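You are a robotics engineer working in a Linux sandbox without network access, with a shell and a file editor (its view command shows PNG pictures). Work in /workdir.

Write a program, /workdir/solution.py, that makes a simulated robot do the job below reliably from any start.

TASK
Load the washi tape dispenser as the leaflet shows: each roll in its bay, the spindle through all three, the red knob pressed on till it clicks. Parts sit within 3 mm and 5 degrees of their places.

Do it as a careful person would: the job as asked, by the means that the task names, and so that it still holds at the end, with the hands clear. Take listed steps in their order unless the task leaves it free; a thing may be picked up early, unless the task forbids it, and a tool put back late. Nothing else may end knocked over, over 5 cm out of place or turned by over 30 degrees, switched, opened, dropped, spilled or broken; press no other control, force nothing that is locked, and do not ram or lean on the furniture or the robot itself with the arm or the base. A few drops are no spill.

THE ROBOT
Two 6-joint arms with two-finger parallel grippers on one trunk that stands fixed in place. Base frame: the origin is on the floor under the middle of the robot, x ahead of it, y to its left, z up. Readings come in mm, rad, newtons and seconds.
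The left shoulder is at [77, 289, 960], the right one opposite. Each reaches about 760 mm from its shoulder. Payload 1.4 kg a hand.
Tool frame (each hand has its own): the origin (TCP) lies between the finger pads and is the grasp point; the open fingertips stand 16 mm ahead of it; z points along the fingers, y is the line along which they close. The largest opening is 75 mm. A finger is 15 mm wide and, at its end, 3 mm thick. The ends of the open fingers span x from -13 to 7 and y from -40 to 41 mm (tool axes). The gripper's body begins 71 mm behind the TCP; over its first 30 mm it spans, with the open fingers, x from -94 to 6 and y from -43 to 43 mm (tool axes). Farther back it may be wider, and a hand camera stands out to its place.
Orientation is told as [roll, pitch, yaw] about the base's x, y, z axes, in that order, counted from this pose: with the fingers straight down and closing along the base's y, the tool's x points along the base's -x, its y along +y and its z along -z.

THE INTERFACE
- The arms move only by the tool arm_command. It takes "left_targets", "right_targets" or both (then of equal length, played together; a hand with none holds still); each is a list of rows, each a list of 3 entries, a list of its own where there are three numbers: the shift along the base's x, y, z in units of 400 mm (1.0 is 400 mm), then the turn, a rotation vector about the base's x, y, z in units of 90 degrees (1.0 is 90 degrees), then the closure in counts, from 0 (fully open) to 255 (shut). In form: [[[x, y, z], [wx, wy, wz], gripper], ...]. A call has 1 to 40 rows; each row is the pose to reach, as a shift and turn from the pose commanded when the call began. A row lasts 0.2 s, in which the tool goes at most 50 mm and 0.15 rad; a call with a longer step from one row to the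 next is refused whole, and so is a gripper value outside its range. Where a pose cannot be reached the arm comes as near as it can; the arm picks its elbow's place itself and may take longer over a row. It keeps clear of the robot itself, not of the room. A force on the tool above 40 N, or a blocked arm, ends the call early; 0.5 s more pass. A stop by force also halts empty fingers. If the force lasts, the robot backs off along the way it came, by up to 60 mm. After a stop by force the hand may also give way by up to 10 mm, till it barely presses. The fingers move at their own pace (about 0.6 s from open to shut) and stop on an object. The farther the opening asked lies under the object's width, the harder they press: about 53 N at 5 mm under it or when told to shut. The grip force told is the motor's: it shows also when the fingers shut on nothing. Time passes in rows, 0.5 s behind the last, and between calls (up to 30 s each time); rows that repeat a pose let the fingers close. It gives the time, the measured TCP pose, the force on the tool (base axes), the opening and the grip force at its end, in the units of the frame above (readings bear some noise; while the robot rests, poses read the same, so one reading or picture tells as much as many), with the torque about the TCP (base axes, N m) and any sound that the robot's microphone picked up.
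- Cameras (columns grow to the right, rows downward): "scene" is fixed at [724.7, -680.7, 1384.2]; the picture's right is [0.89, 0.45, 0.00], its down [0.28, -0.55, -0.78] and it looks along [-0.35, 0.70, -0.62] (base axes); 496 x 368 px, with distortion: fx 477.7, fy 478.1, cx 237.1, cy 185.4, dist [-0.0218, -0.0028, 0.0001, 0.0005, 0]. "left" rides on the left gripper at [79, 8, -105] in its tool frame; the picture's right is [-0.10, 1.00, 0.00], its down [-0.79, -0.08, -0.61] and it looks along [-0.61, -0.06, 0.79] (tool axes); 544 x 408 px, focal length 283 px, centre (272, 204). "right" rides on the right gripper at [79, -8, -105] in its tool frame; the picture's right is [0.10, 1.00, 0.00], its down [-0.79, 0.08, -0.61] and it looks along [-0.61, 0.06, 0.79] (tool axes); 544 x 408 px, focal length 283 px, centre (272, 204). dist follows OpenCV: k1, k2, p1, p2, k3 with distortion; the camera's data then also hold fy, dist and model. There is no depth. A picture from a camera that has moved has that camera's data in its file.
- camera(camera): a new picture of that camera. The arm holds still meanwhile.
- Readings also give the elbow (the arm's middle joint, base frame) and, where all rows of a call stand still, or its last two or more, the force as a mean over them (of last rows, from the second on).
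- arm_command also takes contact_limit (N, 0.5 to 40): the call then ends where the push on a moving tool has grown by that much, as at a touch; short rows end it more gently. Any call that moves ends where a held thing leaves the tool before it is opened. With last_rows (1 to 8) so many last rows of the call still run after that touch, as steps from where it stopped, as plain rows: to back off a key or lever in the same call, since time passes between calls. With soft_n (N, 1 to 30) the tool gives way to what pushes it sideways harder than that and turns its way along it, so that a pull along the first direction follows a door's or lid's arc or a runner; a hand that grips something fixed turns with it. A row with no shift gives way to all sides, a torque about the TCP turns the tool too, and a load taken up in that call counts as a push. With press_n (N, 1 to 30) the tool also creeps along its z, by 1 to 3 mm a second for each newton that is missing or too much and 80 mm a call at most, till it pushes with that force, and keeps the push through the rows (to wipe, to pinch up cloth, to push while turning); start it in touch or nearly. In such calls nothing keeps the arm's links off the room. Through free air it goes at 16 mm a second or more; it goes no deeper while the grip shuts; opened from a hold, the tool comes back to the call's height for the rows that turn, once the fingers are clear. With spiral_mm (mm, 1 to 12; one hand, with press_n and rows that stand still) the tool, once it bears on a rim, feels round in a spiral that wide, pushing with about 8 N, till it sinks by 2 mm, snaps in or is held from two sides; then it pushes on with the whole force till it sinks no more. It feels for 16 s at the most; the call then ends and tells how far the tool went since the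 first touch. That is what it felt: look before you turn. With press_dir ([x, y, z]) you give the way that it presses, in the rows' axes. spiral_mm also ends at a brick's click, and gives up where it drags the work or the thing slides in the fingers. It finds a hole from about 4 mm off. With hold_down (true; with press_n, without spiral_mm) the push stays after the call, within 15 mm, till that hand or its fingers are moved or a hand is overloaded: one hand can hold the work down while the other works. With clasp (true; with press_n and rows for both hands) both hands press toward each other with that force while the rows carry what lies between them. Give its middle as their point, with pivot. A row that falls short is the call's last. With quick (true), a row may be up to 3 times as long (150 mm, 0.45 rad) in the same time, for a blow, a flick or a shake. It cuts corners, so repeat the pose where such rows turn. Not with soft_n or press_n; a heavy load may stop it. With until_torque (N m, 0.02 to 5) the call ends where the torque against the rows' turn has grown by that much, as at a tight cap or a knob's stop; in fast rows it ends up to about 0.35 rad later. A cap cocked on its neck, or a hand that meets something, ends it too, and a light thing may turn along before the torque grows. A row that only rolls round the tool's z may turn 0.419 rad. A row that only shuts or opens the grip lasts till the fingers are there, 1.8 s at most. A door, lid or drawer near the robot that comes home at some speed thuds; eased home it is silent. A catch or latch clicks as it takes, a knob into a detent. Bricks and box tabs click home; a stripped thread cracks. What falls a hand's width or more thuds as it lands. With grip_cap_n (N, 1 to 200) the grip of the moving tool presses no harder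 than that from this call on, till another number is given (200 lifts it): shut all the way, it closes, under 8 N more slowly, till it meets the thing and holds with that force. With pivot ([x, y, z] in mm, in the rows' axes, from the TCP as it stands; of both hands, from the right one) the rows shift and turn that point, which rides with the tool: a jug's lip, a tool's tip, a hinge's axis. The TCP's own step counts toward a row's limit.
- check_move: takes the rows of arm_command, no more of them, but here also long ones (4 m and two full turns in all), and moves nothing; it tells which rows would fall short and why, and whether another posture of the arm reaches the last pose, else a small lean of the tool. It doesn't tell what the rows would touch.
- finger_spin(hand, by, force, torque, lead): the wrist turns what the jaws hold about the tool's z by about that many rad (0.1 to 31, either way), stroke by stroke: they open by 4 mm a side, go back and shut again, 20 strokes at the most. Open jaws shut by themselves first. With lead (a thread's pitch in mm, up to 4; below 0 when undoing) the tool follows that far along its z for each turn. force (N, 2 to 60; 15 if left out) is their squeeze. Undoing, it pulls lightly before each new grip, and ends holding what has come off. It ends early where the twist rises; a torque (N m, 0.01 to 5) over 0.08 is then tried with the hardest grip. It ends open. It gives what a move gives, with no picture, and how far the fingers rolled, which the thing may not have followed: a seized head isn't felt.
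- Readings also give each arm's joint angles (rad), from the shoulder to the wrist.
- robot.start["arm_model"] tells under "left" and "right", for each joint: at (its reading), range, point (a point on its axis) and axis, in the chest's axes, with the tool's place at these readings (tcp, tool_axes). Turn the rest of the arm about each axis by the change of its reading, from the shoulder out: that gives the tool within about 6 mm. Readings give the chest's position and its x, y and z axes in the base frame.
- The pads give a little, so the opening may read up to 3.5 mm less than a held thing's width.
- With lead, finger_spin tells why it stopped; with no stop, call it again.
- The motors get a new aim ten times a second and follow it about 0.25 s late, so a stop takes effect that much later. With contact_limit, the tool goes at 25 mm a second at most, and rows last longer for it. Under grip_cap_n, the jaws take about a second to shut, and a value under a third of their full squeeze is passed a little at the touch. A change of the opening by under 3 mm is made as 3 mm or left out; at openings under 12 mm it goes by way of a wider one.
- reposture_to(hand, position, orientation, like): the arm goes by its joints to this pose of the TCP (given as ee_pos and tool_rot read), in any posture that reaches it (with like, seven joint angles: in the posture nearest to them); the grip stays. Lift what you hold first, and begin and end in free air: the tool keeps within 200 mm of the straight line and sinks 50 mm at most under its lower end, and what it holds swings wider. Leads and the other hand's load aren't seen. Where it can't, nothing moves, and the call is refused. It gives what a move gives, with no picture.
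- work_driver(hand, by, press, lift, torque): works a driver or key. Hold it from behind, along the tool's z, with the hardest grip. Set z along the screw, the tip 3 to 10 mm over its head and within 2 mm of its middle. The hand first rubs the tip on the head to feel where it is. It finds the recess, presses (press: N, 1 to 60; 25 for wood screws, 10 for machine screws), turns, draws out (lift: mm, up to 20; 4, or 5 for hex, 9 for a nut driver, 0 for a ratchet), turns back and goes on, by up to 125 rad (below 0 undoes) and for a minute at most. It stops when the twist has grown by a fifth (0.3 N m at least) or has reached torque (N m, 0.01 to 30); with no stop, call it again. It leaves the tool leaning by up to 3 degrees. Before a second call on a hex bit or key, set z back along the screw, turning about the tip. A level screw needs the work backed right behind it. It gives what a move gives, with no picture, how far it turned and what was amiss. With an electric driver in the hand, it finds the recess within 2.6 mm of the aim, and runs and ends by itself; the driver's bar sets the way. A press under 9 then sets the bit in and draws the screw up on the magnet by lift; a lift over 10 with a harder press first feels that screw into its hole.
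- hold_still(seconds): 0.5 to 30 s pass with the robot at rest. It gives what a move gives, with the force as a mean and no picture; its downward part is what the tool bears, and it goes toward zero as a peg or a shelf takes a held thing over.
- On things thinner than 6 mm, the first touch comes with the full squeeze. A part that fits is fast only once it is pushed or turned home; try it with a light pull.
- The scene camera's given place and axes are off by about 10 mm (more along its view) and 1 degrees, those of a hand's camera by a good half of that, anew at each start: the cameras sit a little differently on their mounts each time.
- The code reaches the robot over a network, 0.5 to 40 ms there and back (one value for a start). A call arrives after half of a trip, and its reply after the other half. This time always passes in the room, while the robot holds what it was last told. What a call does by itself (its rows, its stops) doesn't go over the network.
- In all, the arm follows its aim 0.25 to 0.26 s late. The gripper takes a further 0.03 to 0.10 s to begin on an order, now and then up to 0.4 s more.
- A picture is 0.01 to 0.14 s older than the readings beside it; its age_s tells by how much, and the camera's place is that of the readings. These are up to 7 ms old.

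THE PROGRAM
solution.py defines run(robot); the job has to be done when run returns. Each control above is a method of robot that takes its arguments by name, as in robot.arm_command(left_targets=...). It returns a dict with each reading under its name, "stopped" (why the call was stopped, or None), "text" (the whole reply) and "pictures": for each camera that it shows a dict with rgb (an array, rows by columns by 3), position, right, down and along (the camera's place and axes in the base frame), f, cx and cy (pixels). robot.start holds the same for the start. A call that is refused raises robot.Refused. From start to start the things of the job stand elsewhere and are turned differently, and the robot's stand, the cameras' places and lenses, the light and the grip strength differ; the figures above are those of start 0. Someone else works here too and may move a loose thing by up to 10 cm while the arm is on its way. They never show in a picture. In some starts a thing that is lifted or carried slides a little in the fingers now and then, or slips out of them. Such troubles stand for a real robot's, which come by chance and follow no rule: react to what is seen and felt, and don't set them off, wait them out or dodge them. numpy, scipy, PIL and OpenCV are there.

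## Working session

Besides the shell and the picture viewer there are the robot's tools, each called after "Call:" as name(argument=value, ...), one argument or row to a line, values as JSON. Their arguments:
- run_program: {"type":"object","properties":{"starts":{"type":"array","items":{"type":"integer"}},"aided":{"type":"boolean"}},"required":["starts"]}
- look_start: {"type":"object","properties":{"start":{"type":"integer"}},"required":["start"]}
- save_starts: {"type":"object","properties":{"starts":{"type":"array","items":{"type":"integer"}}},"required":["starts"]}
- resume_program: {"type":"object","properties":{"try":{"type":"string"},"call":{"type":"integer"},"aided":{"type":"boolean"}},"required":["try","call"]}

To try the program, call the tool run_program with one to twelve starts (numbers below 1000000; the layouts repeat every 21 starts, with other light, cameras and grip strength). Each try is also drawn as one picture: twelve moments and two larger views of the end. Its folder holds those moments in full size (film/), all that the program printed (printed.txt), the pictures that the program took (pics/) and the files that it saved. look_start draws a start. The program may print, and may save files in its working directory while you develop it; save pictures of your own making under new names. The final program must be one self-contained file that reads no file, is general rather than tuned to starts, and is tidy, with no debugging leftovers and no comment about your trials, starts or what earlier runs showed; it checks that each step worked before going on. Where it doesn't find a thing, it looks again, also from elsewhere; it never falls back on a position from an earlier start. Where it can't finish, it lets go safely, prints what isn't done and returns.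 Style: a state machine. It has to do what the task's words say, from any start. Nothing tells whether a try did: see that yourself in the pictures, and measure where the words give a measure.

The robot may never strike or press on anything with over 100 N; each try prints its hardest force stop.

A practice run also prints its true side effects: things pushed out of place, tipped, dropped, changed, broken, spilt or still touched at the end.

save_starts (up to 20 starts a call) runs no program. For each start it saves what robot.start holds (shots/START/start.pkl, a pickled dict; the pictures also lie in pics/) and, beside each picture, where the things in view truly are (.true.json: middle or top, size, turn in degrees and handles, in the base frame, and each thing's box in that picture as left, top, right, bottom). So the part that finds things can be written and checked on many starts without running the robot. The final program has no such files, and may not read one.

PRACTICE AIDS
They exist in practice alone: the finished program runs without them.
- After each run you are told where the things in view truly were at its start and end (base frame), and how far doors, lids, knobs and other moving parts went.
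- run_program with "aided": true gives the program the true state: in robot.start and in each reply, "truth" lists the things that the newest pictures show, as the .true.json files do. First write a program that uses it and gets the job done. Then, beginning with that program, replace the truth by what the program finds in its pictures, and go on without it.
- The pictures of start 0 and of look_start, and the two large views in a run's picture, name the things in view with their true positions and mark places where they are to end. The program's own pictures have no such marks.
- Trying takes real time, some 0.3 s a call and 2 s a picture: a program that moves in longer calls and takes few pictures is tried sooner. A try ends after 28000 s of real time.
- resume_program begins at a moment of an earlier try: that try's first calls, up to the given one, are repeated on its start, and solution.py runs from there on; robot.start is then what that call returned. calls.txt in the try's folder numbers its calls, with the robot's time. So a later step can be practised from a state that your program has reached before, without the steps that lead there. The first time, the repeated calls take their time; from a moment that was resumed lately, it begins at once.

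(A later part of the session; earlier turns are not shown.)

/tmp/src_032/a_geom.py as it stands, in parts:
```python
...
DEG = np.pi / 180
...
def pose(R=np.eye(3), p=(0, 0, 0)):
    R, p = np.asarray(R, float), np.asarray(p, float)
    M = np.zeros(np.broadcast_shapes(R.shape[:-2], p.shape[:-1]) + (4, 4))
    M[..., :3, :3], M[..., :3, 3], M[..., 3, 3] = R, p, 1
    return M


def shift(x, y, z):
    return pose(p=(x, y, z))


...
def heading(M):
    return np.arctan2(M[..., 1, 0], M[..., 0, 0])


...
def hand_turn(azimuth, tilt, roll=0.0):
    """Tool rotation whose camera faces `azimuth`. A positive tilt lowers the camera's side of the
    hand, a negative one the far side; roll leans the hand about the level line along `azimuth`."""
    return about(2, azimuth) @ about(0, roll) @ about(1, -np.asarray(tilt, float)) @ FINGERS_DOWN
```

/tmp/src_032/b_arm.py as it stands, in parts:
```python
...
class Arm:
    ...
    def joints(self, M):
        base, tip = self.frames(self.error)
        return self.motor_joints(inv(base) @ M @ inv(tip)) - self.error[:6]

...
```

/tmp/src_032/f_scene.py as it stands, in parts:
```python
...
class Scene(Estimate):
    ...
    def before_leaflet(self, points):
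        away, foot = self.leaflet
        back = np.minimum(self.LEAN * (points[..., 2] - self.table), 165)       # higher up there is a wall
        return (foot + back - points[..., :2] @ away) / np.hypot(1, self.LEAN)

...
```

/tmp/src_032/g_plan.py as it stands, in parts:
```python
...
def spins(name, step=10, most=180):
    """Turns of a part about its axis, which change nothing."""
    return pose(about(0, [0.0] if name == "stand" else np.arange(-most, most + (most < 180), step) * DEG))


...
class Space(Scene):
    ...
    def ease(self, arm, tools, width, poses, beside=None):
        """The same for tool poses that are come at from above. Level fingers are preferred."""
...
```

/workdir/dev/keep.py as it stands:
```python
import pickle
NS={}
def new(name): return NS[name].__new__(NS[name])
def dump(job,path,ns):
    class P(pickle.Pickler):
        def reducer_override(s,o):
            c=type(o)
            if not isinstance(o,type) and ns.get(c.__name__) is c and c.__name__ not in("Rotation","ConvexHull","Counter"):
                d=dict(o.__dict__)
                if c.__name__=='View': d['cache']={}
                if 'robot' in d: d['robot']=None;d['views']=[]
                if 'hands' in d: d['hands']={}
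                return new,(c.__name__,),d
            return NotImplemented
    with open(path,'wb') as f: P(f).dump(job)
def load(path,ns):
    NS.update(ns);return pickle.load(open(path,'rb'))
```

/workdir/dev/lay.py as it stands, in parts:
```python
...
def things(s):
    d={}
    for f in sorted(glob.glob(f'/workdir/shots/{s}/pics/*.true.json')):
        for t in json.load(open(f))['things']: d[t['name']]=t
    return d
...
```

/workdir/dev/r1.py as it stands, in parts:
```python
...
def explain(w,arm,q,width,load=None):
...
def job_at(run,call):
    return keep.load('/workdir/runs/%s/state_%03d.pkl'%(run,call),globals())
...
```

```bash
cd /workdir; cat dev/p4.py dev/r1.py dev/inj.py dev/q.py dev/k.py dev/sum.sh dev/meas.py; cat src/c_solid.py | head -120
```

```text
# simulated planning on all layouts
from lib import *
W=worlds();STATE['out']=open(os.devnull,'w')
def f(M): return '(%d,%d,%d)'%(M[0,3],M[1,3],heading(M)/DEG)
ks=eval(sys.argv[1])
for k in ks:
    E=W[k];T=E.things;t0=time.time();s=f'{k}: {f(E.pose(E.stand))}';sh=Counter()
    for t in T.values(): t.handled=False
    for step in range(16):
        part=next((p for p in list(T.values())[1:] if not E.loaded(p)),None)
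        if part is None: break
        m=E.next_move(part,sh)
        if m is None: s+=' STUCK '+part.name;break
        if m.loads:
            s+=f' {m.thing.name[:3]}:{m.arm.hand[0]}{m.ease:.1f}'+'*'*int(m.arm.side*m.end[0,0]<0);E.put(m.thing,E.pose(E.stand)@m.end,(1,1,1),(0,0,0),E.stand)
            if m.thing.name=='knob':
                l,r=E.arms;S=E.pose(E.stand);ql=l.joints(S@m.end@m.grip);b=E.regrip(T['spindle'],[ql]);qr=r.joints(S@b.end@b.grip);s+=' back %.1f'%b.ease
                for a,q,G,sg in((l,ql,m.grip,1),(r,qr,b.grip,-1)):
                    a.q=q;a.reading=a.motor_pose(q);a.push_point=inv(G)[:3,3];s+=" room %.2f"%a.room(q+a.strain(q,25*sg*S[:3,0],a.push_point))
        else:
            s+=f' [{m.thing.name} {m.arm.hand[0]}{m.ease:.1f} {f(m.end)}]';E.lay(m.thing,m.end,1,.1);sh[m.thing]+=1
    print(s,'%.0fs'%(time.time()-t0),flush=True)
# explain low-ease routes: replays a run's geometry from looks/checkpoints
from lib import *
import keep
def explain(w,arm,q,width,load=None):
    other=[a for a in w.arms if a is not arm][0]
    c,r,want=w.spheres(arm,q[None],width,load);c=c[0];n=len(hand_spheres(width))
    poses={t:None for t in w.known() if load and load in (t,t.parent)}
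    name=lambda i,n,m:'hand%s'%hand_spheres(width)[i,:3].round() if i<n else 'load' if i<m-8 else ['wrist','motor','elbow','end','f1','f2','f3','heel'][i-m+8]
    f=(w.distance(c,poses)-r)/want;i=f.argmin();h=c[i,2]-w.table
    d=dict(table=h,trunk=max(c[i,0]-125,c[i,2]-1000),leaf=w.before_leaflet(c[i])-10,clutter=max(look_up(w.open,c[i][None])[0]-6,h-CLUTTER_HEIGHT),**{t.name:t.solid.distance(apply(inv(w.pose(t)),c[i][None]))[0] for t in w.known() if t not in poses})
    th,sz,_=w.spheres(other,other.q[None],other.width);th=th[0];D=cdist(c,th)-sz-r[:,None];D[:,sz==0]=999;a,b=np.unravel_index(D.argmin(),D.shape)
    return 'room %.1f | %s-%s %.1f at %s| arms %s-%s %.1f'%(arm.room(q)/.12,name(i,n,len(c)),min(d,key=d.get),f[i],c[i].round(),name(a,n,len(c)),name(b,n,len(th)),(D.min()-10)/15)
def job_at(run,call):
    return keep.load('/workdir/runs/%s/state_%03d.pkl'%(run,call),globals())
def show(w,arm,goal,width=75):
    r=w.route(arm,goal,width,w.other(arm).q);path,least=r.path,r.ease;load=w.held(arm);other=[a for a in w.arms if a is not arm][0]
    print(arm.hand,'least %.1f'%least,[arm.tool(q)[:3,3].round() for q in [arm.q,*path]],'other',other.tool()[:3,3].round())
    P=np.vstack([np.linspace(a,b,12) for a,b in zip([arm.q,*path],path)]);e=w.ease_at(arm,P,width,{t:None for t in w.known() if load and load in (t,t.parent)},load,[other.q]);print(e)
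    print('  ',explain(w,arm,P[e.argmin()],width,load))


# practice only: open the fingers at chosen moments, so that the recovery can be rehearsed
import os,glob
def _take():
    for f in sorted(glob.glob('/workdir/dev/queue/*.todo')):
        try: os.rename(f,f[:-4]+'done')
        except OSError: continue
        return eval(open(f[:-4]+'done').read())
    return []
INJ={'plan':None,'state':None,'n':0}
_ns=note_state
def note_state(job,state):
    INJ['state'],INJ['n']=state.__name__,0;_ns(job,state)
def _drop(job,arm,cut=None):
    say('INJECT',INJ['state'],job.world.held(arm).name,job.world.in_stand(job.world.held(arm))[:3,3])
    for c,n in ((closure_for(arm.width+8),4),(255,5)):
        r=job.take_in(job.robot.arm_command(**{arm.hand+'_targets':[[[0,0,0],[0,0,0],c]]*n}))
        if r['stopped']:
            job.take_in(job.robot.hold_still(seconds=1))
            for a in job.arms: a.aim,a.push,a.moves_since_stop=a.q,np.zeros(3),0
    raise Stopped('injected drop')
_send=Body.send
def send(self,aims):
    if INJ['plan'] is None: INJ['plan']=_take();say('PLAN',INJ['plan'])
    t=self.move.thing if self.move else None
    if t is not None and t.parent in aims:
        INJ['n']+=1
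        for p in INJ['plan']:
            st,name,when=p
            if st==INJ['state'] and name==t.name:
                if isinstance(when,float):
                    INJ['plan'].remove(p);_send(self,{a:q[:max(2,int(len(q)*when))] for a,q in aims.items()});_drop(self,t.parent)
                elif (INJ['n']>when if isinstance(when,int) else eval(when,{'p':self.world.in_stand(t)[:3,3]})):
                    INJ['plan'].remove(p);_drop(self,t.parent)
    _send(self,aims)
Body.send=send
import sys,glob,os
for f in glob.glob('/workdir/dev/queue/*'): os.remove(f)
for i,p in enumerate(eval(sys.argv[1])): open('/workdir/dev/queue/%02d.todo'%i,'w').write(repr(p))
STATE['keep']=1
#!/bin/bash
# sum.sh NNN
for d in /workdir/runs/$1*; do echo "--- $(basename $d)"; python - $d <<'E'
import sys,re
out='';low={}
for l in open(sys.argv[1]+'/log.txt'):
    c,_,t=l.strip().partition(' ');t=re.sub(r'\s+',' ',t.strip()).replace('[ ','[').replace(' ]',']')
    if t.startswith('== STATE fetch'): out+=f'\n{c} '+t[15:]
    elif t.startswith('TROUBLE'): out+=f' !!{c} '+t[8:60]+'!!'
    elif t.startswith('before release'): out+=' rel'+t[15:]
    elif t.startswith('insert'): p=t.split('[');out+=' i%s:%s'%('/'.join(p[0].split()[1:]),p[1].split()[0])
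    elif t.startswith('engage'): out+=' eng%s:%s'%(t.split()[1],t.split()[5])
    elif t.startswith('press'): out+=' p'+t.split()[1]
    elif t.startswith('TEXT'): out+=f' <{c} '+t[6:50]+'>'
    elif t.startswith('loosen') and int(c)>9: out+='~'
    elif t.startswith('bring'): out+='.'
    elif t.startswith('INJECT'): out+=' '+t
    elif t.startswith('find ') and int(c)>9: out+=' {%s}'%t[5:]
    elif t.startswith('== STATE give') or t.startswith('== STATE rel'): out+=' '+t
    elif t.startswith('go ') and float(t.split()[3])<0.8: out+=f' go{c}:{t.split()[3]}'
    elif t.startswith('== STATE inspect'): out+='\n'
    elif t.startswith('final'): out+=' '+t[6:9]+t[t.index('['):]
    elif t.startswith('end'): out+=' | '+t
    elif t.startswith('pic') and float(t.split()[4])<.35: out+=f' ({c}{t.split()[2]} {t.split()[3][:3]}{t.split()[4]})'
print(out.strip())
E
done
# stdin rows: start  stand x y turn  then 5 x (x y z turn)
import sys,numpy as np
want=[-27,-2.5,24.5,2.5,-61]
for l in sys.stdin:
    v=[float(x) for x in l.split()]
    if not v: continue
    k,sx,sy,a=v[:4];P=np.array(v[4:]).reshape(5,4);c,s=np.cos(np.radians(a)),np.sin(np.radians(a))
    d=P[:,:2]-[sx,sy];x=d@[c,s]-want;y=d@[-s,c]-9;z=P[:,2]-783;t=(P[:,3]-a)%180-90
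    print(int(k),'mm',np.sqrt(x*x+y*y+z*z).round(1),'along',x.round(1),'deg',t)


# ---------------------------------------------------------------- shapes

class Solid:
    """Convex pieces, with points along their edges to match against pictures."""

    def __init__(self):
        self.corners, self.planes = [], []
        self.edges = np.zeros((0, 14))      # point, tangent, normals of both faces, sharpness, weight
        self.faces = np.zeros((0, 6))       # point, normal

    def add(self, corners, weight=1.0, step=2.5):
        corners = np.asarray(corners, float)
        hull = ConvexHull(corners)
        self.corners.append(corners)
        self.planes.append(np.unique(hull.equations.round(4), axis=0))
        normals, rows = hull.equations[:, :3], []
        for (i, k), j in np.ndenumerate(hull.neighbors):
            bend = normals[i] @ normals[j]
            if weight and j > i and bend < 0.99999:
                a, b = corners[np.delete(hull.simplices[i], k)]
                length = np.linalg.norm(b - a)
                n = int(length / step) + 1
                rows += [[*(a + (b - a) * (t + 0.5) / n), *(b - a) / length, *normals[i], *normals[j],
                          bend < 0.6, weight * length / n] for t in range(n)]
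        self.edges = np.vstack([self.edges, *rows])
        triangles, dice = corners[hull.simplices], np.random.default_rng(0)
        areas = np.linalg.norm(np.cross(triangles[:, 1] - triangles[:, 0], triangles[:, 2] - triangles[:, 0]), axis=1)
        picks = dice.choice(len(areas), int(weight * min(hull.area / 25, 250)), p=areas / areas.sum())
        points = (dice.dirichlet([1, 1, 1], len(picks))[..., None] * triangles[picks]).sum(1)
        self.faces = np.vstack([self.faces, np.c_[points, normals[picks]]])
        return self

    def block(self, x, y, z, weight=1.0):
        return self.add([(a, b, c) for a in x for b in y for c in z], weight)

    def prism(self, x, outline, weight=1.0):
        return self.add([(a, b, c) for a in x for b, c in outline], weight)

    def lathe(self, profile, weight=1.0):
        return self.add([(x, *p) for x, r in profile for p in circle(r, 32)], weight)

    def ring(self, x, facing, radius, centre=(0, 0), weight=1.0):
        """A circle drawn on a face that looks along x."""
        n = int(2.5 * radius)
        rows = [[x, *(centre + radius * p), 0, -p[1], p[0], facing, 0, 0, facing, 0, 0, 1, weight * 2.5]
                for p in circle(1, n)]
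        self.edges = np.vstack([self.edges, rows])
        return self

    def hides(self, eye, points, margin=-0.15):
        """Which points lie in or behind the solid, seen from the eye."""
        hidden = np.zeros(len(points), bool)
        for planes in self.planes:
            rate = (points - eye) @ planes[:, :3].T + 1e-9
            t = (margin - planes[:, :3] @ eye - planes[:, 3]) / rate
            hidden |= np.where(rate > 0, t, 1).min(1).clip(max=1) > np.where(rate < 0, t, 0).max(1).clip(min=0)
        return hidden

    def distance(self, points):
        """Distance of the points from the solid, never too high; negative inside."""
        corners = np.vstack(self.corners)
        out = np.maximum(corners.min(0) - points, points - corners.max(0)).max(-1)
        near = out < 70
        out[near] = np.min([(points[near] @ p[:, :3].T + p[:, 3]).max(1) for p in self.planes], 0)
        return out

    def skin(self, eye):
        """Points on the faces that the eye sees."""
        points = self.faces[((eye - self.faces[:, :3]) * self.faces[:, 3:]).sum(1) > 0, :3]
        return points[~self.hides(eye, points)]

    def visible(self, eye):
        """The edges that the eye sees. Those that merge with the outline at a grazing angle weigh less."""
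        e, rays = self.edges.copy(), eye - self.edges[:, :3]
        low, high = np.sort([(rays * e[:, k:k + 3]).sum(1) for k in (6, 9)], 0) / np.linalg.norm(rays, axis=1)
        e[:, 13] *= np.where(low > 0, e[:, 12] * (5 * low).clip(max=1), high > 0)
        e = e[e[:, 13] > 0]
        return e[~self.hides(eye, e[:, :3])]


# The stand's frame lies on the table under its middle; x runs along the spindle from the knob's
# side to the head's side, and the cutter is at -y. A part's x is its axis; the knob's points to its mouth.
AXIS = np.array([9.0, 43.0])
INNER, OUTER = 38.5, 50.5                   # faces of the uprights
ROLL_RADIUS = 24.0
ROLLS = {"teal": (21.0, -27.0), "pink": (16.0, -2.5), "yellow": (26.0, 24.5)}   # width, middle of the bay
KNOB_RADIUS, KNOB_LENGTH = 14.0, 18.0
HEAD_RADIUS, HEAD_LENGTH, SHAFT_RADIUS, SHAFT_LENGTH, PIN_RADIUS, PIN_LENGTH = 14.0, 16.0, 7.0, 103.5, 4.5, 10.5
REST_HEIGHT = 24.0


def stand_solid():
    base = [(66, 47.4, 5.6), (64.6, 48.8, 5.6), (66, 47.4, 13.8), (64.6, 48.8, 13.8), (64.6, 47.4, 15.2)]
    s = Solid().add([(i * x, j * y, z) for x, y, z in base for i in (-1, 1) for j in (-1, 1)])
    s.block((-50.4, 50.4), (-46, -36), (31.3, 33.9))
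    arch = AXIS + np.vstack([[(y, z) for y in (-27.8, 27.8) for z in (-27.8, -26)], circle(21, 18, 0.24, np.pi - 0.24)])
    for k in (-1, 1):
        s.prism((k * INNER, k * OUTER), arch).block((k * 39, k * 50), (-44.7, -37.3), (15.2, 31.3))
        s.ring(k * INNER, -k, 7.3, AXIS, 0.5).ring(k * OUTER, k, 7.3, AXIS, 0.5)
        s.prism((-INNER - 1, INNER + 1), AXIS + [(0, -31), (k * 25, -31), (k * 25, -14.5), (k * 21, -14.5)], 0.5)
    for x in (-13.5, 8.5):
        s.add([(x + dx, AXIS[0] + dy, z) for dy in (-23.2, 23.2)
               for dx, z in ((-2, 13), (2, 13), (-2, 28), (2, 28), (0, 32))], 0.5)
    return s


def roll_solid(width, cores=(16.8, 15.0)):
    s = Solid().lathe([(-width / 2, ROLL_RADIUS), (width / 2, ROLL_RADIUS)])
    for k in (-1, 1):
        for radius in cores:
            s.ring(k * width / 2, k, radius, weight=0.7)
    return s


def knob_solid(c=1.6, d=0.8):
    r, x = KNOB_RADIUS, KNOB_LENGTH / 2
    return Solid().lathe([(-x, r - c), (c - x, r), (x - d, r), (x, r - d)]).ring(x, 1, 5.5)
```

```bash
cd /workdir/dev; export OMP_NUM_THREADS=1 OPENBLAS_NUM_THREADS=1; cat lib.py | head -60; cat f1.py; ./sum.sh 034 | cut -c1-600
```

```text
import os,glob,sys,time,pickle
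for _f in sorted(glob.glob('/workdir/src/*.py')): exec(compile(open(_f).read().replace('#D ','' if os.environ.get('D') else '#'),_f,'exec'))
from show import rec,pics,grid,zoom,log
np.set_printoptions(precision=1,suppress=True,linewidth=200)
SURV=[f'007_start{i}' for i in range(12)]+[f'008_start{i}' for i in range(33,42)]
def dots(im,uv,col=(0,255,0),k=1,r=10):
    for p in uv: cv2.circle(im,tuple((((p+.5)*k-.5)*16).astype(int).tolist()),r,col,-1,cv2.LINE_AA,4)
NAMES={'dispenser stand':'stand','teal washi roll':'teal','pink washi roll':'pink','yellow washi roll':'yellow','spindle':'spindle','red end knob':'knob','dispenser leaflet':'leaflet','spindle rest':'rest'}
def truth(replies):
    d={}
    for r in replies:
        if not isinstance(r,dict): continue
        t=r.get('truth') or []
        if isinstance(t,dict): t=t.get('things',[])
        for x in t:
            n=NAMES.get(x['name'])
            if n:
                M=pose(about(2,x['yaw']*DEG),x['centre'])
                d[n]=M@shift(0,0,-32) if n=='stand' else M@shift(65-HEAD_LENGTH/2,0,0)@pose(about(2,np.pi)) if n=='spindle' else M if n in('leaflet','rest') else pose(FLAT[:3,:3],[*x['centre'][:2],740+x['size'][2]/2])
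    return d
def overlay(v,items,k=1,others=()):
    im=cv2.resize(v.image.astype(np.uint8),None,fx=k,fy=k,interpolation=cv2.INTER_CUBIC)
    for j,(s,M) in enumerate(items):
        p,uv,n,l=v.outline(s,M,[*others,*[(a,b,0) for i,(a,b) in enumerate(items) if i!=j]]);dots(im,uv,[(0,255,0),(255,0,255),(0,0,255),(0,0,255),(0,0,255),(0,255,255)][j%6],k,6 if k==1 else 10)
    return im
def load_survey(run):
    R=rec(run);st=R[0][2];arms={h:Arm(st,h) for h in HANDS};V=[]
    for n,k,r in R[1:]:
        if n=='camera': V.append(View(r['pictures'][k['camera']],arms[k['camera']],arms.values()))
        else:
            for a in arms.values(): a.read(r)
    return arms,V,truth([r for n,k,r in R])

def worlds():
    K={**pickle.load(open('/workdir/dev/v5_0.pkl','rb')),**pickle.load(open('/workdir/dev/v5_1.pkl','rb'))};out={}
    for run in SURV:
        E,V,tr=K[run];T=E.things
        for n in T:
            if T[n].origin is None: E.lay(T[n],tr[n],3,.1)
        sp=E.pose(T['spindle']);E.rest=pose(about(2,heading(sp)),[*apply(sp,[[50.5,0,0]])[0,:2],E.table])
        out[int(run[9:])%21]=E
    for E in out.values(): E.shyness=0.0
    return out
exec(open('/workdir/dev/dbg.py').read());STATE['out']=sys.stdout
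class End(Exception): pass
class Replay:
    class Refused(Exception): pass
    def __init__(s,run,upto=9999):
        from PIL import Image
        s.R=rec(run);s.start=s.R[0][2];s.i=0;s.upto=upto;s.files=[f for f in sorted(glob.glob(f'/workdir/runs/{run}/pics/*.png'),key=lambda f:int(os.path.basename(f).split('_')[0])) if '/000_' not in f][-sum(x[0]=='camera' for x in s.R):];s.k=0;s.Image=Image
    def __getattr__(s,n):
        def call(**k):
            s.i+=1;STATE['calls']=s.i
            if s.i>=min(len(s.R),s.upto+1): raise End()
            m,kk,r=s.R[s.i]
            if m!=n or (n=='camera' and k!=kk): print('DIVERGED at',s.i,n,m);raise End()
            if n=='camera':
                r['pictures'][k['camera']]['rgb']=np.array(s.Image.open(s.files[s.k]).convert('RGB'));s.k+=1;STATE['pics']=s.k
            return r
        return call
# f1.py run call name: repeat the search that starts at this checkpoint
import os;os.environ['D']='1'
from r1 import *
class Got(Exception): pass
def views_at(run,call):
    job=job_at(run,call);R=Replay(run);R.i=call;R.k=sum(x[0]=='camera' for x in R.R[:call+1]);job.robot=R
    def loc(v): raise Got(v)
    job.locate=loc;o=STATE['out'];STATE['out']=open(os.devnull,'w')
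    try: job.search()
    except Got as g: STATE['out']=o;del job.locate;return job,g.args[0]
if __name__=='__main__':
  for a in sys.argv[1:]:
    run,call=a.split(':');job,V=views_at(run,int(call));t0=time.time();job.locate(V);report(job);print(run,'%.0f s'%(time.time()-t0),[(t.name,job.world.loaded(t)) for t in job.parts if t.parent is job.stand])
--- 034_start0
9 teal left 0.9 load... rel[-0.7 0.3 1.5]
45 pink left 0.8 load... rel[0.5 0. 3.8]
77 yellow left 1.6 load~... rel[-0.5 0.3 1.7]
112 spindle right 1.7 load INJECT fetch spindle [174.1 -85.5 65.] !!125 injected drop!!~~~~~~~~~~~~~~~~~~~~~~~~ {spindle 0.70}
138 spindle right 1.7 load.. i102/0:-0.9 i85/1.0:-7.4 i55/0:2.1~ i20/0:1.2 i0/1.0:10.1 i0/2.0:-0.4
187 knob left 1.7 [440. -100.] INJECT fetch knob [-15.9 -145.2 51.7] !!202 injected drop!! {knob 0.75}
215 knob right -0.1 [420. -100.] (229r spi0.29)~ (235r kno-0.17) !!235 the knob isn't where it was expected!!~~
248 knob left 1.9 load (251l kno0.17) (254l kno0.28) (257l kno0.33) (260l kno0.20) !!260 the knob isn't where it was expected!! {teal 0.65} {pink 0.67} {yellow 0.65} (270l kno0.34)~. (277l kno0.32) (277r kno0.31). (290l kno0.30).~ (295l kno0.28). (300l kno0.34). (305l kno0.28). eng2.5:13.7 (313l kno0.33).~~. (321l kno0.27). eng2:12.4 (329l kno0.27). (334l kno0.28). (339l kno0.29). (344l kno0.29). (349l kno0.29). eng1.5:18.3 (357l kno0.29). eng2.5:18.0 !!359 the knob doesn't go onto the pin!! {teal 0.74} {pink 0.71} (375l kno0.30)~ (375r kno0.30)~.~. (397l kno0.28).~ (402l kno0.27). (407l kno0.
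458 knob left 0.3 load (464l kno0.33) (469l kno0.28) (474l kno0.34) (478r kno0.24)~ (482l kno0.31). (485l kno0.24).~ (489l kno0.29). (503l kno0.25). (508l kno0.26). eng2.5:11.1 (515l kno0.24) !!515 the knob isn't where it was expected!! {teal 0.75} {pink 0.71} (531l kno0.27) (531r kno0.29) (536l kno0.27). (548l kno0.26). eng2.5:11.7 (555l kno0.26). eng2:12.5 (563l kno0.25).~~.~.~.~ (580l kno0.26). !!580 the knob can't be lined up!! {teal 0.74} {pink 0.71} {yellow 0.73}~ (596r kno0.28)~ (600l kno0.32). (606l kno0.29).~~~. (623l kno0.34). eng2.5:2.7 <625 'stopped in row 11 (left hand): the arm w
--- 034_start1
9 stand right 1.7 [500. -60.]
37 teal left 2.0 load~... rel[-0.2 -1. 1.6]
74 pink left 1.4 load.... rel[1. 0. 4.9]
111 yellow left 1.4 load~ {spindle 0.48}... rel[-0.7 0.3 2.]
147 spindle right 1.7 load INJECT thread_spindle spindle [156.8 -44. 73.3] !!162 injected drop!!~~~~~~~~~~~~~~~~~~~~~~ {spindle 0.53}~~~~~~~~~~~~~ {spindle 0.55}
175 spindle right 0.5 load.. i102/0:0.5 i85/1.0:-6.8 i55/0:0.9 i20/0:2.4 i0/1.0:-0.9
220 knob right 1.5 [440. 20.]~ (235r spi0.24)
242 knob left 2.0 load~ (246l spi0.18)~ INJECT offer_knob knob [-97.1 30.2 38.3] !!257 injected drop!!~~ {knob 0.72}
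270 knob left 2.2 load~~... eng2.5:-0.1 p20 <310 'heard: snap']>
 tea[-0.4 0.2 -0.6] 0.9 pin[0.5 -0.1 -0.3] 1.5 yel[-0.5 0.1 0.2] 0.1 spi[0.4 -0. 0.7] 0.6 kno[1.1 0.2 -0.] 0.4 | end cpu 163 pics 139
--- 034_start12
9 stand right 1.7 [540. -60.]
37 teal left 0.9 load... rel[-0.3 0.4 1.1]
77 pink left 1.6 load~~... rel[0.4 0.4 3.7]
115 yellow left 1.1 load go116:0.6 go129:0.6~... rel[-0.4 -0.6 1.]
158 spindle right 1.6 load INJECT thread_spindle spindle [176.7 -59. 68.1] !!175 injected drop!!~~~~~~~~~~~~~~~~~ {spindle 0.58}
188 spindle right 0.3 load~..... i102/0:1.3 i85/1.0:-5.4 i55/0:1.7 i20/0:4.2 i20/1.0:-1.2 i0/1.0:8.1 i0/2.0:3.7 i0/2.8:-1.3~
258 knob right 1.3 [460. -80.]~
283 knob left 2.0 load INJECT offer_knob knob [-74.2 -25.5 94.6] !!303 injected drop!! {knob 0.62}~ {knob 0.78}
316 knob left 1.7 [400. -60.]
345 knob left 1.8 load.... eng2.5:-1.0 p20 p24 p28 <398 'stopped in row 7 (left hand): the arm was b> p32 <401 'stopped in row 7 (left hand): the arm was b> !!403 the knob doesn't click!!~ {stand 0.35} {stand 0.00}~ {stand 0.46}~~~~~ {teal 0.54} (429r spi0.04) !!430 something is in the way!! {pink 0.75}~~~~ {yellow 0.64} (443r spi0.07) !!446 something is in the way!! {teal 0.79} {pink 0.74} {yellow 0.62} (460l spi0.20)~ (460r spi0.23) !!461 something is in the way!! {pink 0.73} (470l spi0.29) (470r spi0.19) !!472 something is in the way!!~ {pink 0.74} (481l spi0.33) (481r spi0.17) !!482 someth
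510 knob left 2.1 load (513l spi0.34) (513r spi0.22) (534r spi0.11) !!536 something is in the way!!~ {pink 0.75}~~~~ {yellow 0.66}.. (562r spi0.31) (564r spi0.33)~ (569r spi0.32)~~~~~..~. eng2.5:6.4..... eng2:7.8.. eng1.5:7.7.. eng2.5:8.1 !!646 the knob doesn't go onto the pin!! {pink 0.73} {yellow 0.70}....... eng2.5:7.9... eng2:7.5.... eng1.5:-1.1 p20 <753 'heard: snap']>
 tea[-0.6 -0.1 -0.3] 0.4 pin[0.1 -0.1 -0.3] 0.3 yel[0.5 0. -0.3] 0.6 spi[0.9 -0. 0.5] 0.6 kno[0.9 -0. -0.1] 0.3 | end cpu 265 pics 270
--- 034_start16
9 stand left 1.7 [500. 0.]
38 teal left 2.1 load... rel[-0.4 -0.1 0.4]
70 pink left 1.6 load... rel[0.7 0.2 4.4]
106 yellow left 1.6 load~... rel[-0.8 0.2 1.4]
145 spindle right 1.6 load INJECT thread_spindle spindle [197.3 -25.7 72.9] !!160 injected drop!!~~~ {spindle 0.00}~~~ {spindle 0.00}~~~~~~~~ {spindle 0.49} == STATE give_up | end cpu 148 pics 88
--- 034_start17
9 stand right 1.7 [580. -40.]
37 stand right 1.7 [580. -40.]
66 teal right 0.6 load... rel[0.1 -1. 1.2]
97 pink left 1.4 load~ (115r pin0.31)... rel[-0.8 -0.4 5.3]
133 yellow right 2.2 load....~ rel[0.8 1.9 0.9]~
173 spindle right 2.2 load INJECT thread_spindle spindle [181.5 5.4 83.8] !!189 injected drop!!~~ {spindle 0.49} {yellow 0.70}
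202 spindle right 2.2 load (211r spi0.33) (214r spi0.34) go214:0.7. (228r spi0.33). i102/0:-0.4 i85/1.0:-3.2 i55/0:-1.6 i20/0:0.1 i0/1.0:-1.
248 knob left 1.9 load~ INJECT offer_knob knob [-87.2 6.1 78.7] <264 'heard: thud, thud']> !!264 injected drop!!~ {knob 0.00} {knob 0.00} {pink 0.70} {yellow 0.68} {knob 0.00} {knob 0.00} {yellow 0.65} == STATE give_up | end cpu 148 pics 138
--- 034_start19
9 stand left 1.7 [540. 20.]
41 teal left 1.1 load~~.... rel[-0.1 0.4 1.1]
78 pink left 1.5 load~~... rel[0.3 -0.1 4.9]
115 yellow left 1.5 load~~... rel[-0.1 1.8 1.8]
149 spindle right 1.6 load~ INJECT thread_spindle spindle [180.7 6.7 86.] !!164 injected drop!!~~~~~~~~ {spindle 0.57} == STATE give_up | end cpu 81 pics 79
--- 034_start2
9 teal left 2.1 load~... rel[-0.7 -0.2 1.2]
48 pink left 1.4 load~.... rel[1. -0.3 5.6]
86 yellow left 1.5 load (90l yel-0.24) !!90 the yellow isn't where it was expected!! {yellow 0.64}
105 yellow left 0.9 load~... rel[-0.8 0.3 2.7]
141 spindle right 1.8 load~ INJECT thread_spindle spindle [191.9 -28.2 74.2] !!159 injected drop!!~~~~~~~~~~~~~~~~~~~~~~~~~ {spindle 0.56}
172 spindle right -0.2 [484.8 -25.9] go172:0.0 !!188 the spindle isn't held well!! go193:0.1~~~~~~~~~~~~~~~~ {spindle 0.53}
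201 spindle right 0.9 load.... i102/0:-0.8 i85/1.0:-8.6 i55/0:1.5 i20/0:1.8 i0/1.0:-1.
268 knob left 0.8 [500. 20.]
293 knob left 2.1 load INJECT offer_knob knob [5. 0.1 150.2] !!306 injected drop!! {knob 0.56} == STATE give_up | end cpu 146 pics 137
--- 034_start20
9 stand right 1.7 [540. 0.] (13r sta0.03) (13l sta0.10) !!13 the stand isn't where it was expected!!~ {stand 0.68}
19 teal left 0.8 load... rel[-0.5 0.5 1.2]
60 pink left 1.4 load (76l spi0.33).... rel[0.3 0.2 4.8]
103 yellow left 1.4 load (121l spi0.32)... rel[0.5 0.8 0.7]
146 spindle right 1.8 load INJECT fetch spindle [147.6 -80.1 64.5] !!162 injected drop!!~~~~~~~~~~~~~~~ {spindle 0.61} {yellow 0.54}
175 spindle right 1.8 load~.. i102/0:-2. i85/1.0:-5.2 i55/0:1.3 i20/0:0.7 i0/1.0:-1.
219 knob right 1.7 [460. -80.] (223l yel0.34) INJECT fetch knob [108.7 -20.2 54.] !!240 injected drop!!~~ {knob 0.73}~ {yellow 0.61}
253 knob right 1.7 [460. -80.] (256l yel0.33)
279 knob left 2.1 load~~~..... eng2.5:1.1 p20 <334 'heard: snap']>
 tea[-0.6 -0. -0.2] 1.0 pin[0.4 0.2 -0.1] 0.5 yel[-0.2 0.1 -0.1] 0.5 spi[0.6 -0. 0.5] 0.6 kno[1.1 0.2 -0.] 0.3 | end cpu 138 pics 136
--- 034_start3
9 stand left 1.7 [500. 60.]
37 teal left 2.3 load~~~... rel[-0.7 -0.6 0.9]~
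69 pink left 1.4 load~~... rel[-0.2 0.5 2.7]
103 yellow left 1.4 load (107r pin0.34)~~... rel[-0.7 -0.6 2.]
143 spindle right 1.6 load (147l yel0.27) INJECT fetch spindle [150.1 -109.6 63.] !!158 injected drop!!~~~~ {spindle 0.64} {pink 0.63} {yellow 0.55}
171 spindle right 1.6 load~~~.... i102/0:0.5 i85/1.0:-7.1 i55/0:2.7 i55/1.0:-6.~ i20/0:0.6~~ i0/1.0:10.~ i0/2.0:11.8 (235l spi0.31)~ i0/2.8:3.
240 knob left 2.3 load go240:0.6 INJECT fetch knob [0.8 -74.1 52.4] !!256 injected drop!!~~ {knob 0.56} {pink 0.68} {yellow 0.65}
269 knob left -0.2 [360. 80.]~~
293 knob left 1.7 load.... eng2.5:0.2 p20 <346 'left hand out of reach, approached as far a> p24 <349 'left hand out of reach, approached as far a> p28 <352 'left hand out of reach, approached as far a> p32 <355 'left hand out of reach, approached as far a> !!357 the knob doesn't click!! {teal 0.65}~~ {pink 0.60} {yellow 0.65}... eng2.5:0.8 p20 <402 'left hand out of reach, approached as far a> p24 <405 'left hand out of reach, approached as far a> p28 <408 'right hand out of reach, approached as far > p32 <411 'left hand out of reach, approached as far a> !!413 the knob doesn't click!! {teal 
495 knob left 1.9 load~... eng2.5:-0.0 p20 <540 'heard: snap']>
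~ tea[-0.6 0.3 -0.4] 0.7 pin[-0.1 0.4 -0.3] 0.4 yel[-1.2 0.1 -0.3] 0.8 spi[0.3 0.2 0.5] 0.5 kno[1. 0.2 0.2] 0.1 | end cpu 188 pics 201
--- 034_start4
9 stand right 1.7 [520. -20.]
37 teal left 1.9 load... rel[-0.2 -0.1 1.6]
73 pink left 1.6 load~... rel[0.9 -0.1 4.7]
112 yellow left 1.5 load.... rel[0. -0. 1.5]
151 spindle right 1.6 load INJECT thread_spindle spindle [178.4 8.7 86.6] !!166 injected drop!!~~~~~~~~~~ {spindle 0.61} == STATE give_up | end cpu 83 pics 79
--- 034_start8
9 stand left 1.7 [460. 60.]
32 teal right 1.0 load go48:0.7~... rel[0.2 -0.5 2.2]
72 pink right 0.9 load~...... rel[0.5 -0.1 0.4]
127 yellow left 1.4 load.... rel[-0.7 0.4 0.5]
172 spindle right 2.1 load INJECT thread_spindle spindle [180.8 7.9 87.] !!186 injected drop!!~~~~~~~~~~~~~~~ {spindle 0.58}
199 spindle right 1.3 load !!213 something is in the way!! go218:-0.6
226 spindle right 1.4 load.. i102/0:-0.4 i85/1.0:-1.7 i55/0:-0.7 i20/0:0.6 i0/1.0:7.4 i0/2.0:-1.5
276 knob left 1.7 load INJECT offer_knob knob [-76.3 13.1 89.4] !!293 injected drop!! {knob 0.73}
306 knob left 2.0 load.... eng2.5:-0.9 p20 <349 'heard: snap']>
 tea[0.7 0.1 0.] 0.7 pin[0.6 0. -0.1] 0.2 yel[-0.8 0.2 0.] 0.5 spi[0.5 -0.1 0.8] 0.4 kno[0.9 0.2 -0.] 0.3 | end cpu 112 pics 150
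--- 034_start9
9 teal left 2.0 load~... rel[-0.4 1.5 1.2]
51 pink left 1.5 load~... rel[-0.5 0.9 5.8]
96 yellow left 1.6 load.... rel[-0.3 -0.5 1.2]
144 spindle right 0.8 load INJECT fetch spindle [214.8 -72.1 66.5] !!157 injected drop!!~~~~~~~~~~~~~~~~~ {spindle 0.70}
170 spindle right 0.6 load go170:0.6 go183:0.6.. i102/0:0.6 i85/1.0:-1.2 i55/0:0.5~ i20/0:-1.6 i0/1.0:9.8 i0/2.0:-0.5
216 knob left 1.5 load go216:0.6 INJECT fetch knob [-269.7 -48.7 52.4] !!228 injected drop!! {knob 0.74}
243 knob left 1.7 load.... eng2.5:-1.9 p20 <289 'heard: snap']>
 tea[-0.2 0.3 -0.2] 0.5 pin[-0.1 0.1 -0.1] 0.8 yel[-0.2 0.2 -0.5] 0.3 spi[0.6 -0.1 0.5] 0.5 kno[0.8 -0.1 -0.1] 0.2 | end cpu 105 pics 124
```

```bash
cd /workdir/dev; export OMP_NUM_THREADS=1 OPENBLAS_NUM_THREADS=1; cat > t40.py <<'E'
from r1 import *
for run,c in (('034_start16',195),('034_start19',177),('034_start4',179)):
    job=job_at(run,c);w=job.world;sp=w.things['spindle'];M=w.pose(sp)
    print(run,M[:3,3],M[:3,0],'stand',w.pose(w.stand)[:2,3],heading(w.pose(w.stand))/DEG,'leaf',w.before_leaflet(M[None,:3,3]))
    for x in (40,70):
      for az in (0,180):
        s=''
        for tilt in (-30,0,20,40,55):
            G=shift(x,0,0)@pose(hand_turn(az*DEG,tilt*DEG))@shift(0,0,-11)
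            tools=M@spins('spindle')@G
            for arm in w.arms:
                e=w.ease(arm,tools,29,{sp:None});s+=' %s%d:%.1f(%d)'%(arm.hand[0],tilt,e.max(),np.arcsin(tools[e.argmax()][2,1])/DEG)
        print(x,az,s)
    G=shift(40,0,0)@pose(hand_turn(0,0))@shift(0,0,-11);tools=M@spins('spindle')@G;T=tools[tools[:,2,2].argmin()]
    print(explain(w,w.arms[1],w.arms[1].joints(T),29,None))
E
python t40.py
```

```text
034_start16 [671.6 -54.7 757.7] [-1.  0. -0.] stand [503.2  -2.1] -40.040980647204954 leaf [25.7]
40 0  l-30:-1.2(59) r-30:-1.4(-59) l0:-3.0(79) r0:-3.8(-87) l20:-10.3(49) r20:-8.2(-59) l40:-18.5(49) r40:-15.1(-39) l55:-24.2(40) r55:-20.4(-39)
40 180  l-30:-21.8(-40) r-30:-18.2(39) l0:-8.1(-79) r0:-6.4(59) l20:-1.5(-79) r20:1.0(39) l40:-0.5(-20) r40:-0.0(49) l55:-2.9(-10) r55:-1.4(69)
70 0  l-30:-1.1(59) r-30:-1.3(-59) l0:-2.8(79) r0:-1.7(-87) l20:-8.5(40) r20:-7.1(-19) l40:-15.9(49) r40:-13.4(-59) l55:-21.5(40) r55:-17.7(-39)
70 180  l-30:-19.1(-49) r-30:-15.6(39) l0:-5.9(-79) r0:-4.3(59) l20:-3.1(-30) r20:2.0(19) l40:-0.3(0) r40:1.0(29) l55:-1.1(9) r55:-1.1(9)
room -5.1 | elbow-trunk 9.0 at [ 318. -177.  981.]| arms f1-hand[-89. -44. -67.] 19.9
034_start19 [ 675.  -100.2  749.3] [-0.8  0.6  0.1] stand [542.6  15.8] -50.22732253121282 leaf [96.4]
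40 0  l-30:-3.3(-80) r-30:-0.4(-55) l0:-13.7(-15) r0:0.3(-45) l20:-21.3(-15) r20:-1.9(-55) l40:-28.7(-6) r40:-8.5(-55) l55:-33.7(-6) r55:-15.8(-55)
40 180  l-30:-31.9(6) r-30:-6.9(74) l0:-21.2(15) r0:-2.0(45) l20:-11.1(81) r20:1.4(35) l40:-5.8(74) r40:0.7(35) l55:-0.9(15) r55:-1.3(43)
70 0  l-30:-1.3(-72) r-30:-0.1(-45) l0:-11.4(-15) r0:0.7(-45) l20:-18.7(-15) r20:-1.3(-55) l40:-25.7(-15) r40:-4.9(-81) l55:-30.4(-6) r55:-13.7(-55)
70 180  l-30:-28.8(6) r-30:-5.0(74) l0:-18.5(15) r0:1.2(55) l20:-9.0(81) r20:1.9(35) l40:-3.8(74) r40:1.8(35) l55:-1.4(-3) r55:-1.2(53)
room -10.2 | heel-trunk 8.4 at [ 272. -206. 1027.]| arms hand[-89. -44. -67.]-hand[-89. -44. -67.] 19.1
034_start4 [ 670.  -137.5  753.3] [-0.8  0.6 -0.1] stand [521.1 -18.6] -39.90215646874701 leaf [95.7]
40 0  l-30:-4.6(69) r-30:-2.0(-79) l0:-10.9(9) r0:-1.1(-59) l20:-18.4(0) r20:-2.6(-79) l40:-26.2(0) r40:-7.3(-39) l55:-31.7(0) r55:-13.2(-69)
40 180  l-30:-29.9(0) r-30:-7.5(69) l0:-18.4(-9) r0:-1.7(39) l20:-10.9(-9) r20:-0.3(19) l40:-4.5(-9) r40:-1.8(79) l55:-2.7(0) r55:-1.3(-9)
70 0  l-30:-3.7(79) r-30:-1.4(-86) l0:-8.6(0) r0:-0.7(-9) l20:-15.8(0) r20:-2.0(-79) l40:-23.3(0) r40:-6.7(-29) l55:-28.5(0) r55:-11.5(-49)
70 180  l-30:-26.8(0) r-30:-5.5(69) l0:-15.7(-9) r0:-1.7(29) l20:-8.5(-9) r20:-0.1(9) l40:-2.6(-9) r40:-1.5(86) l55:-2.7(0) r55:-1.6(79)
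room -5.0 | elbow-trunk 9.2 at [ 320. -195.  979.]| arms f2-hand[-89. -44. -67.] 21.6
```

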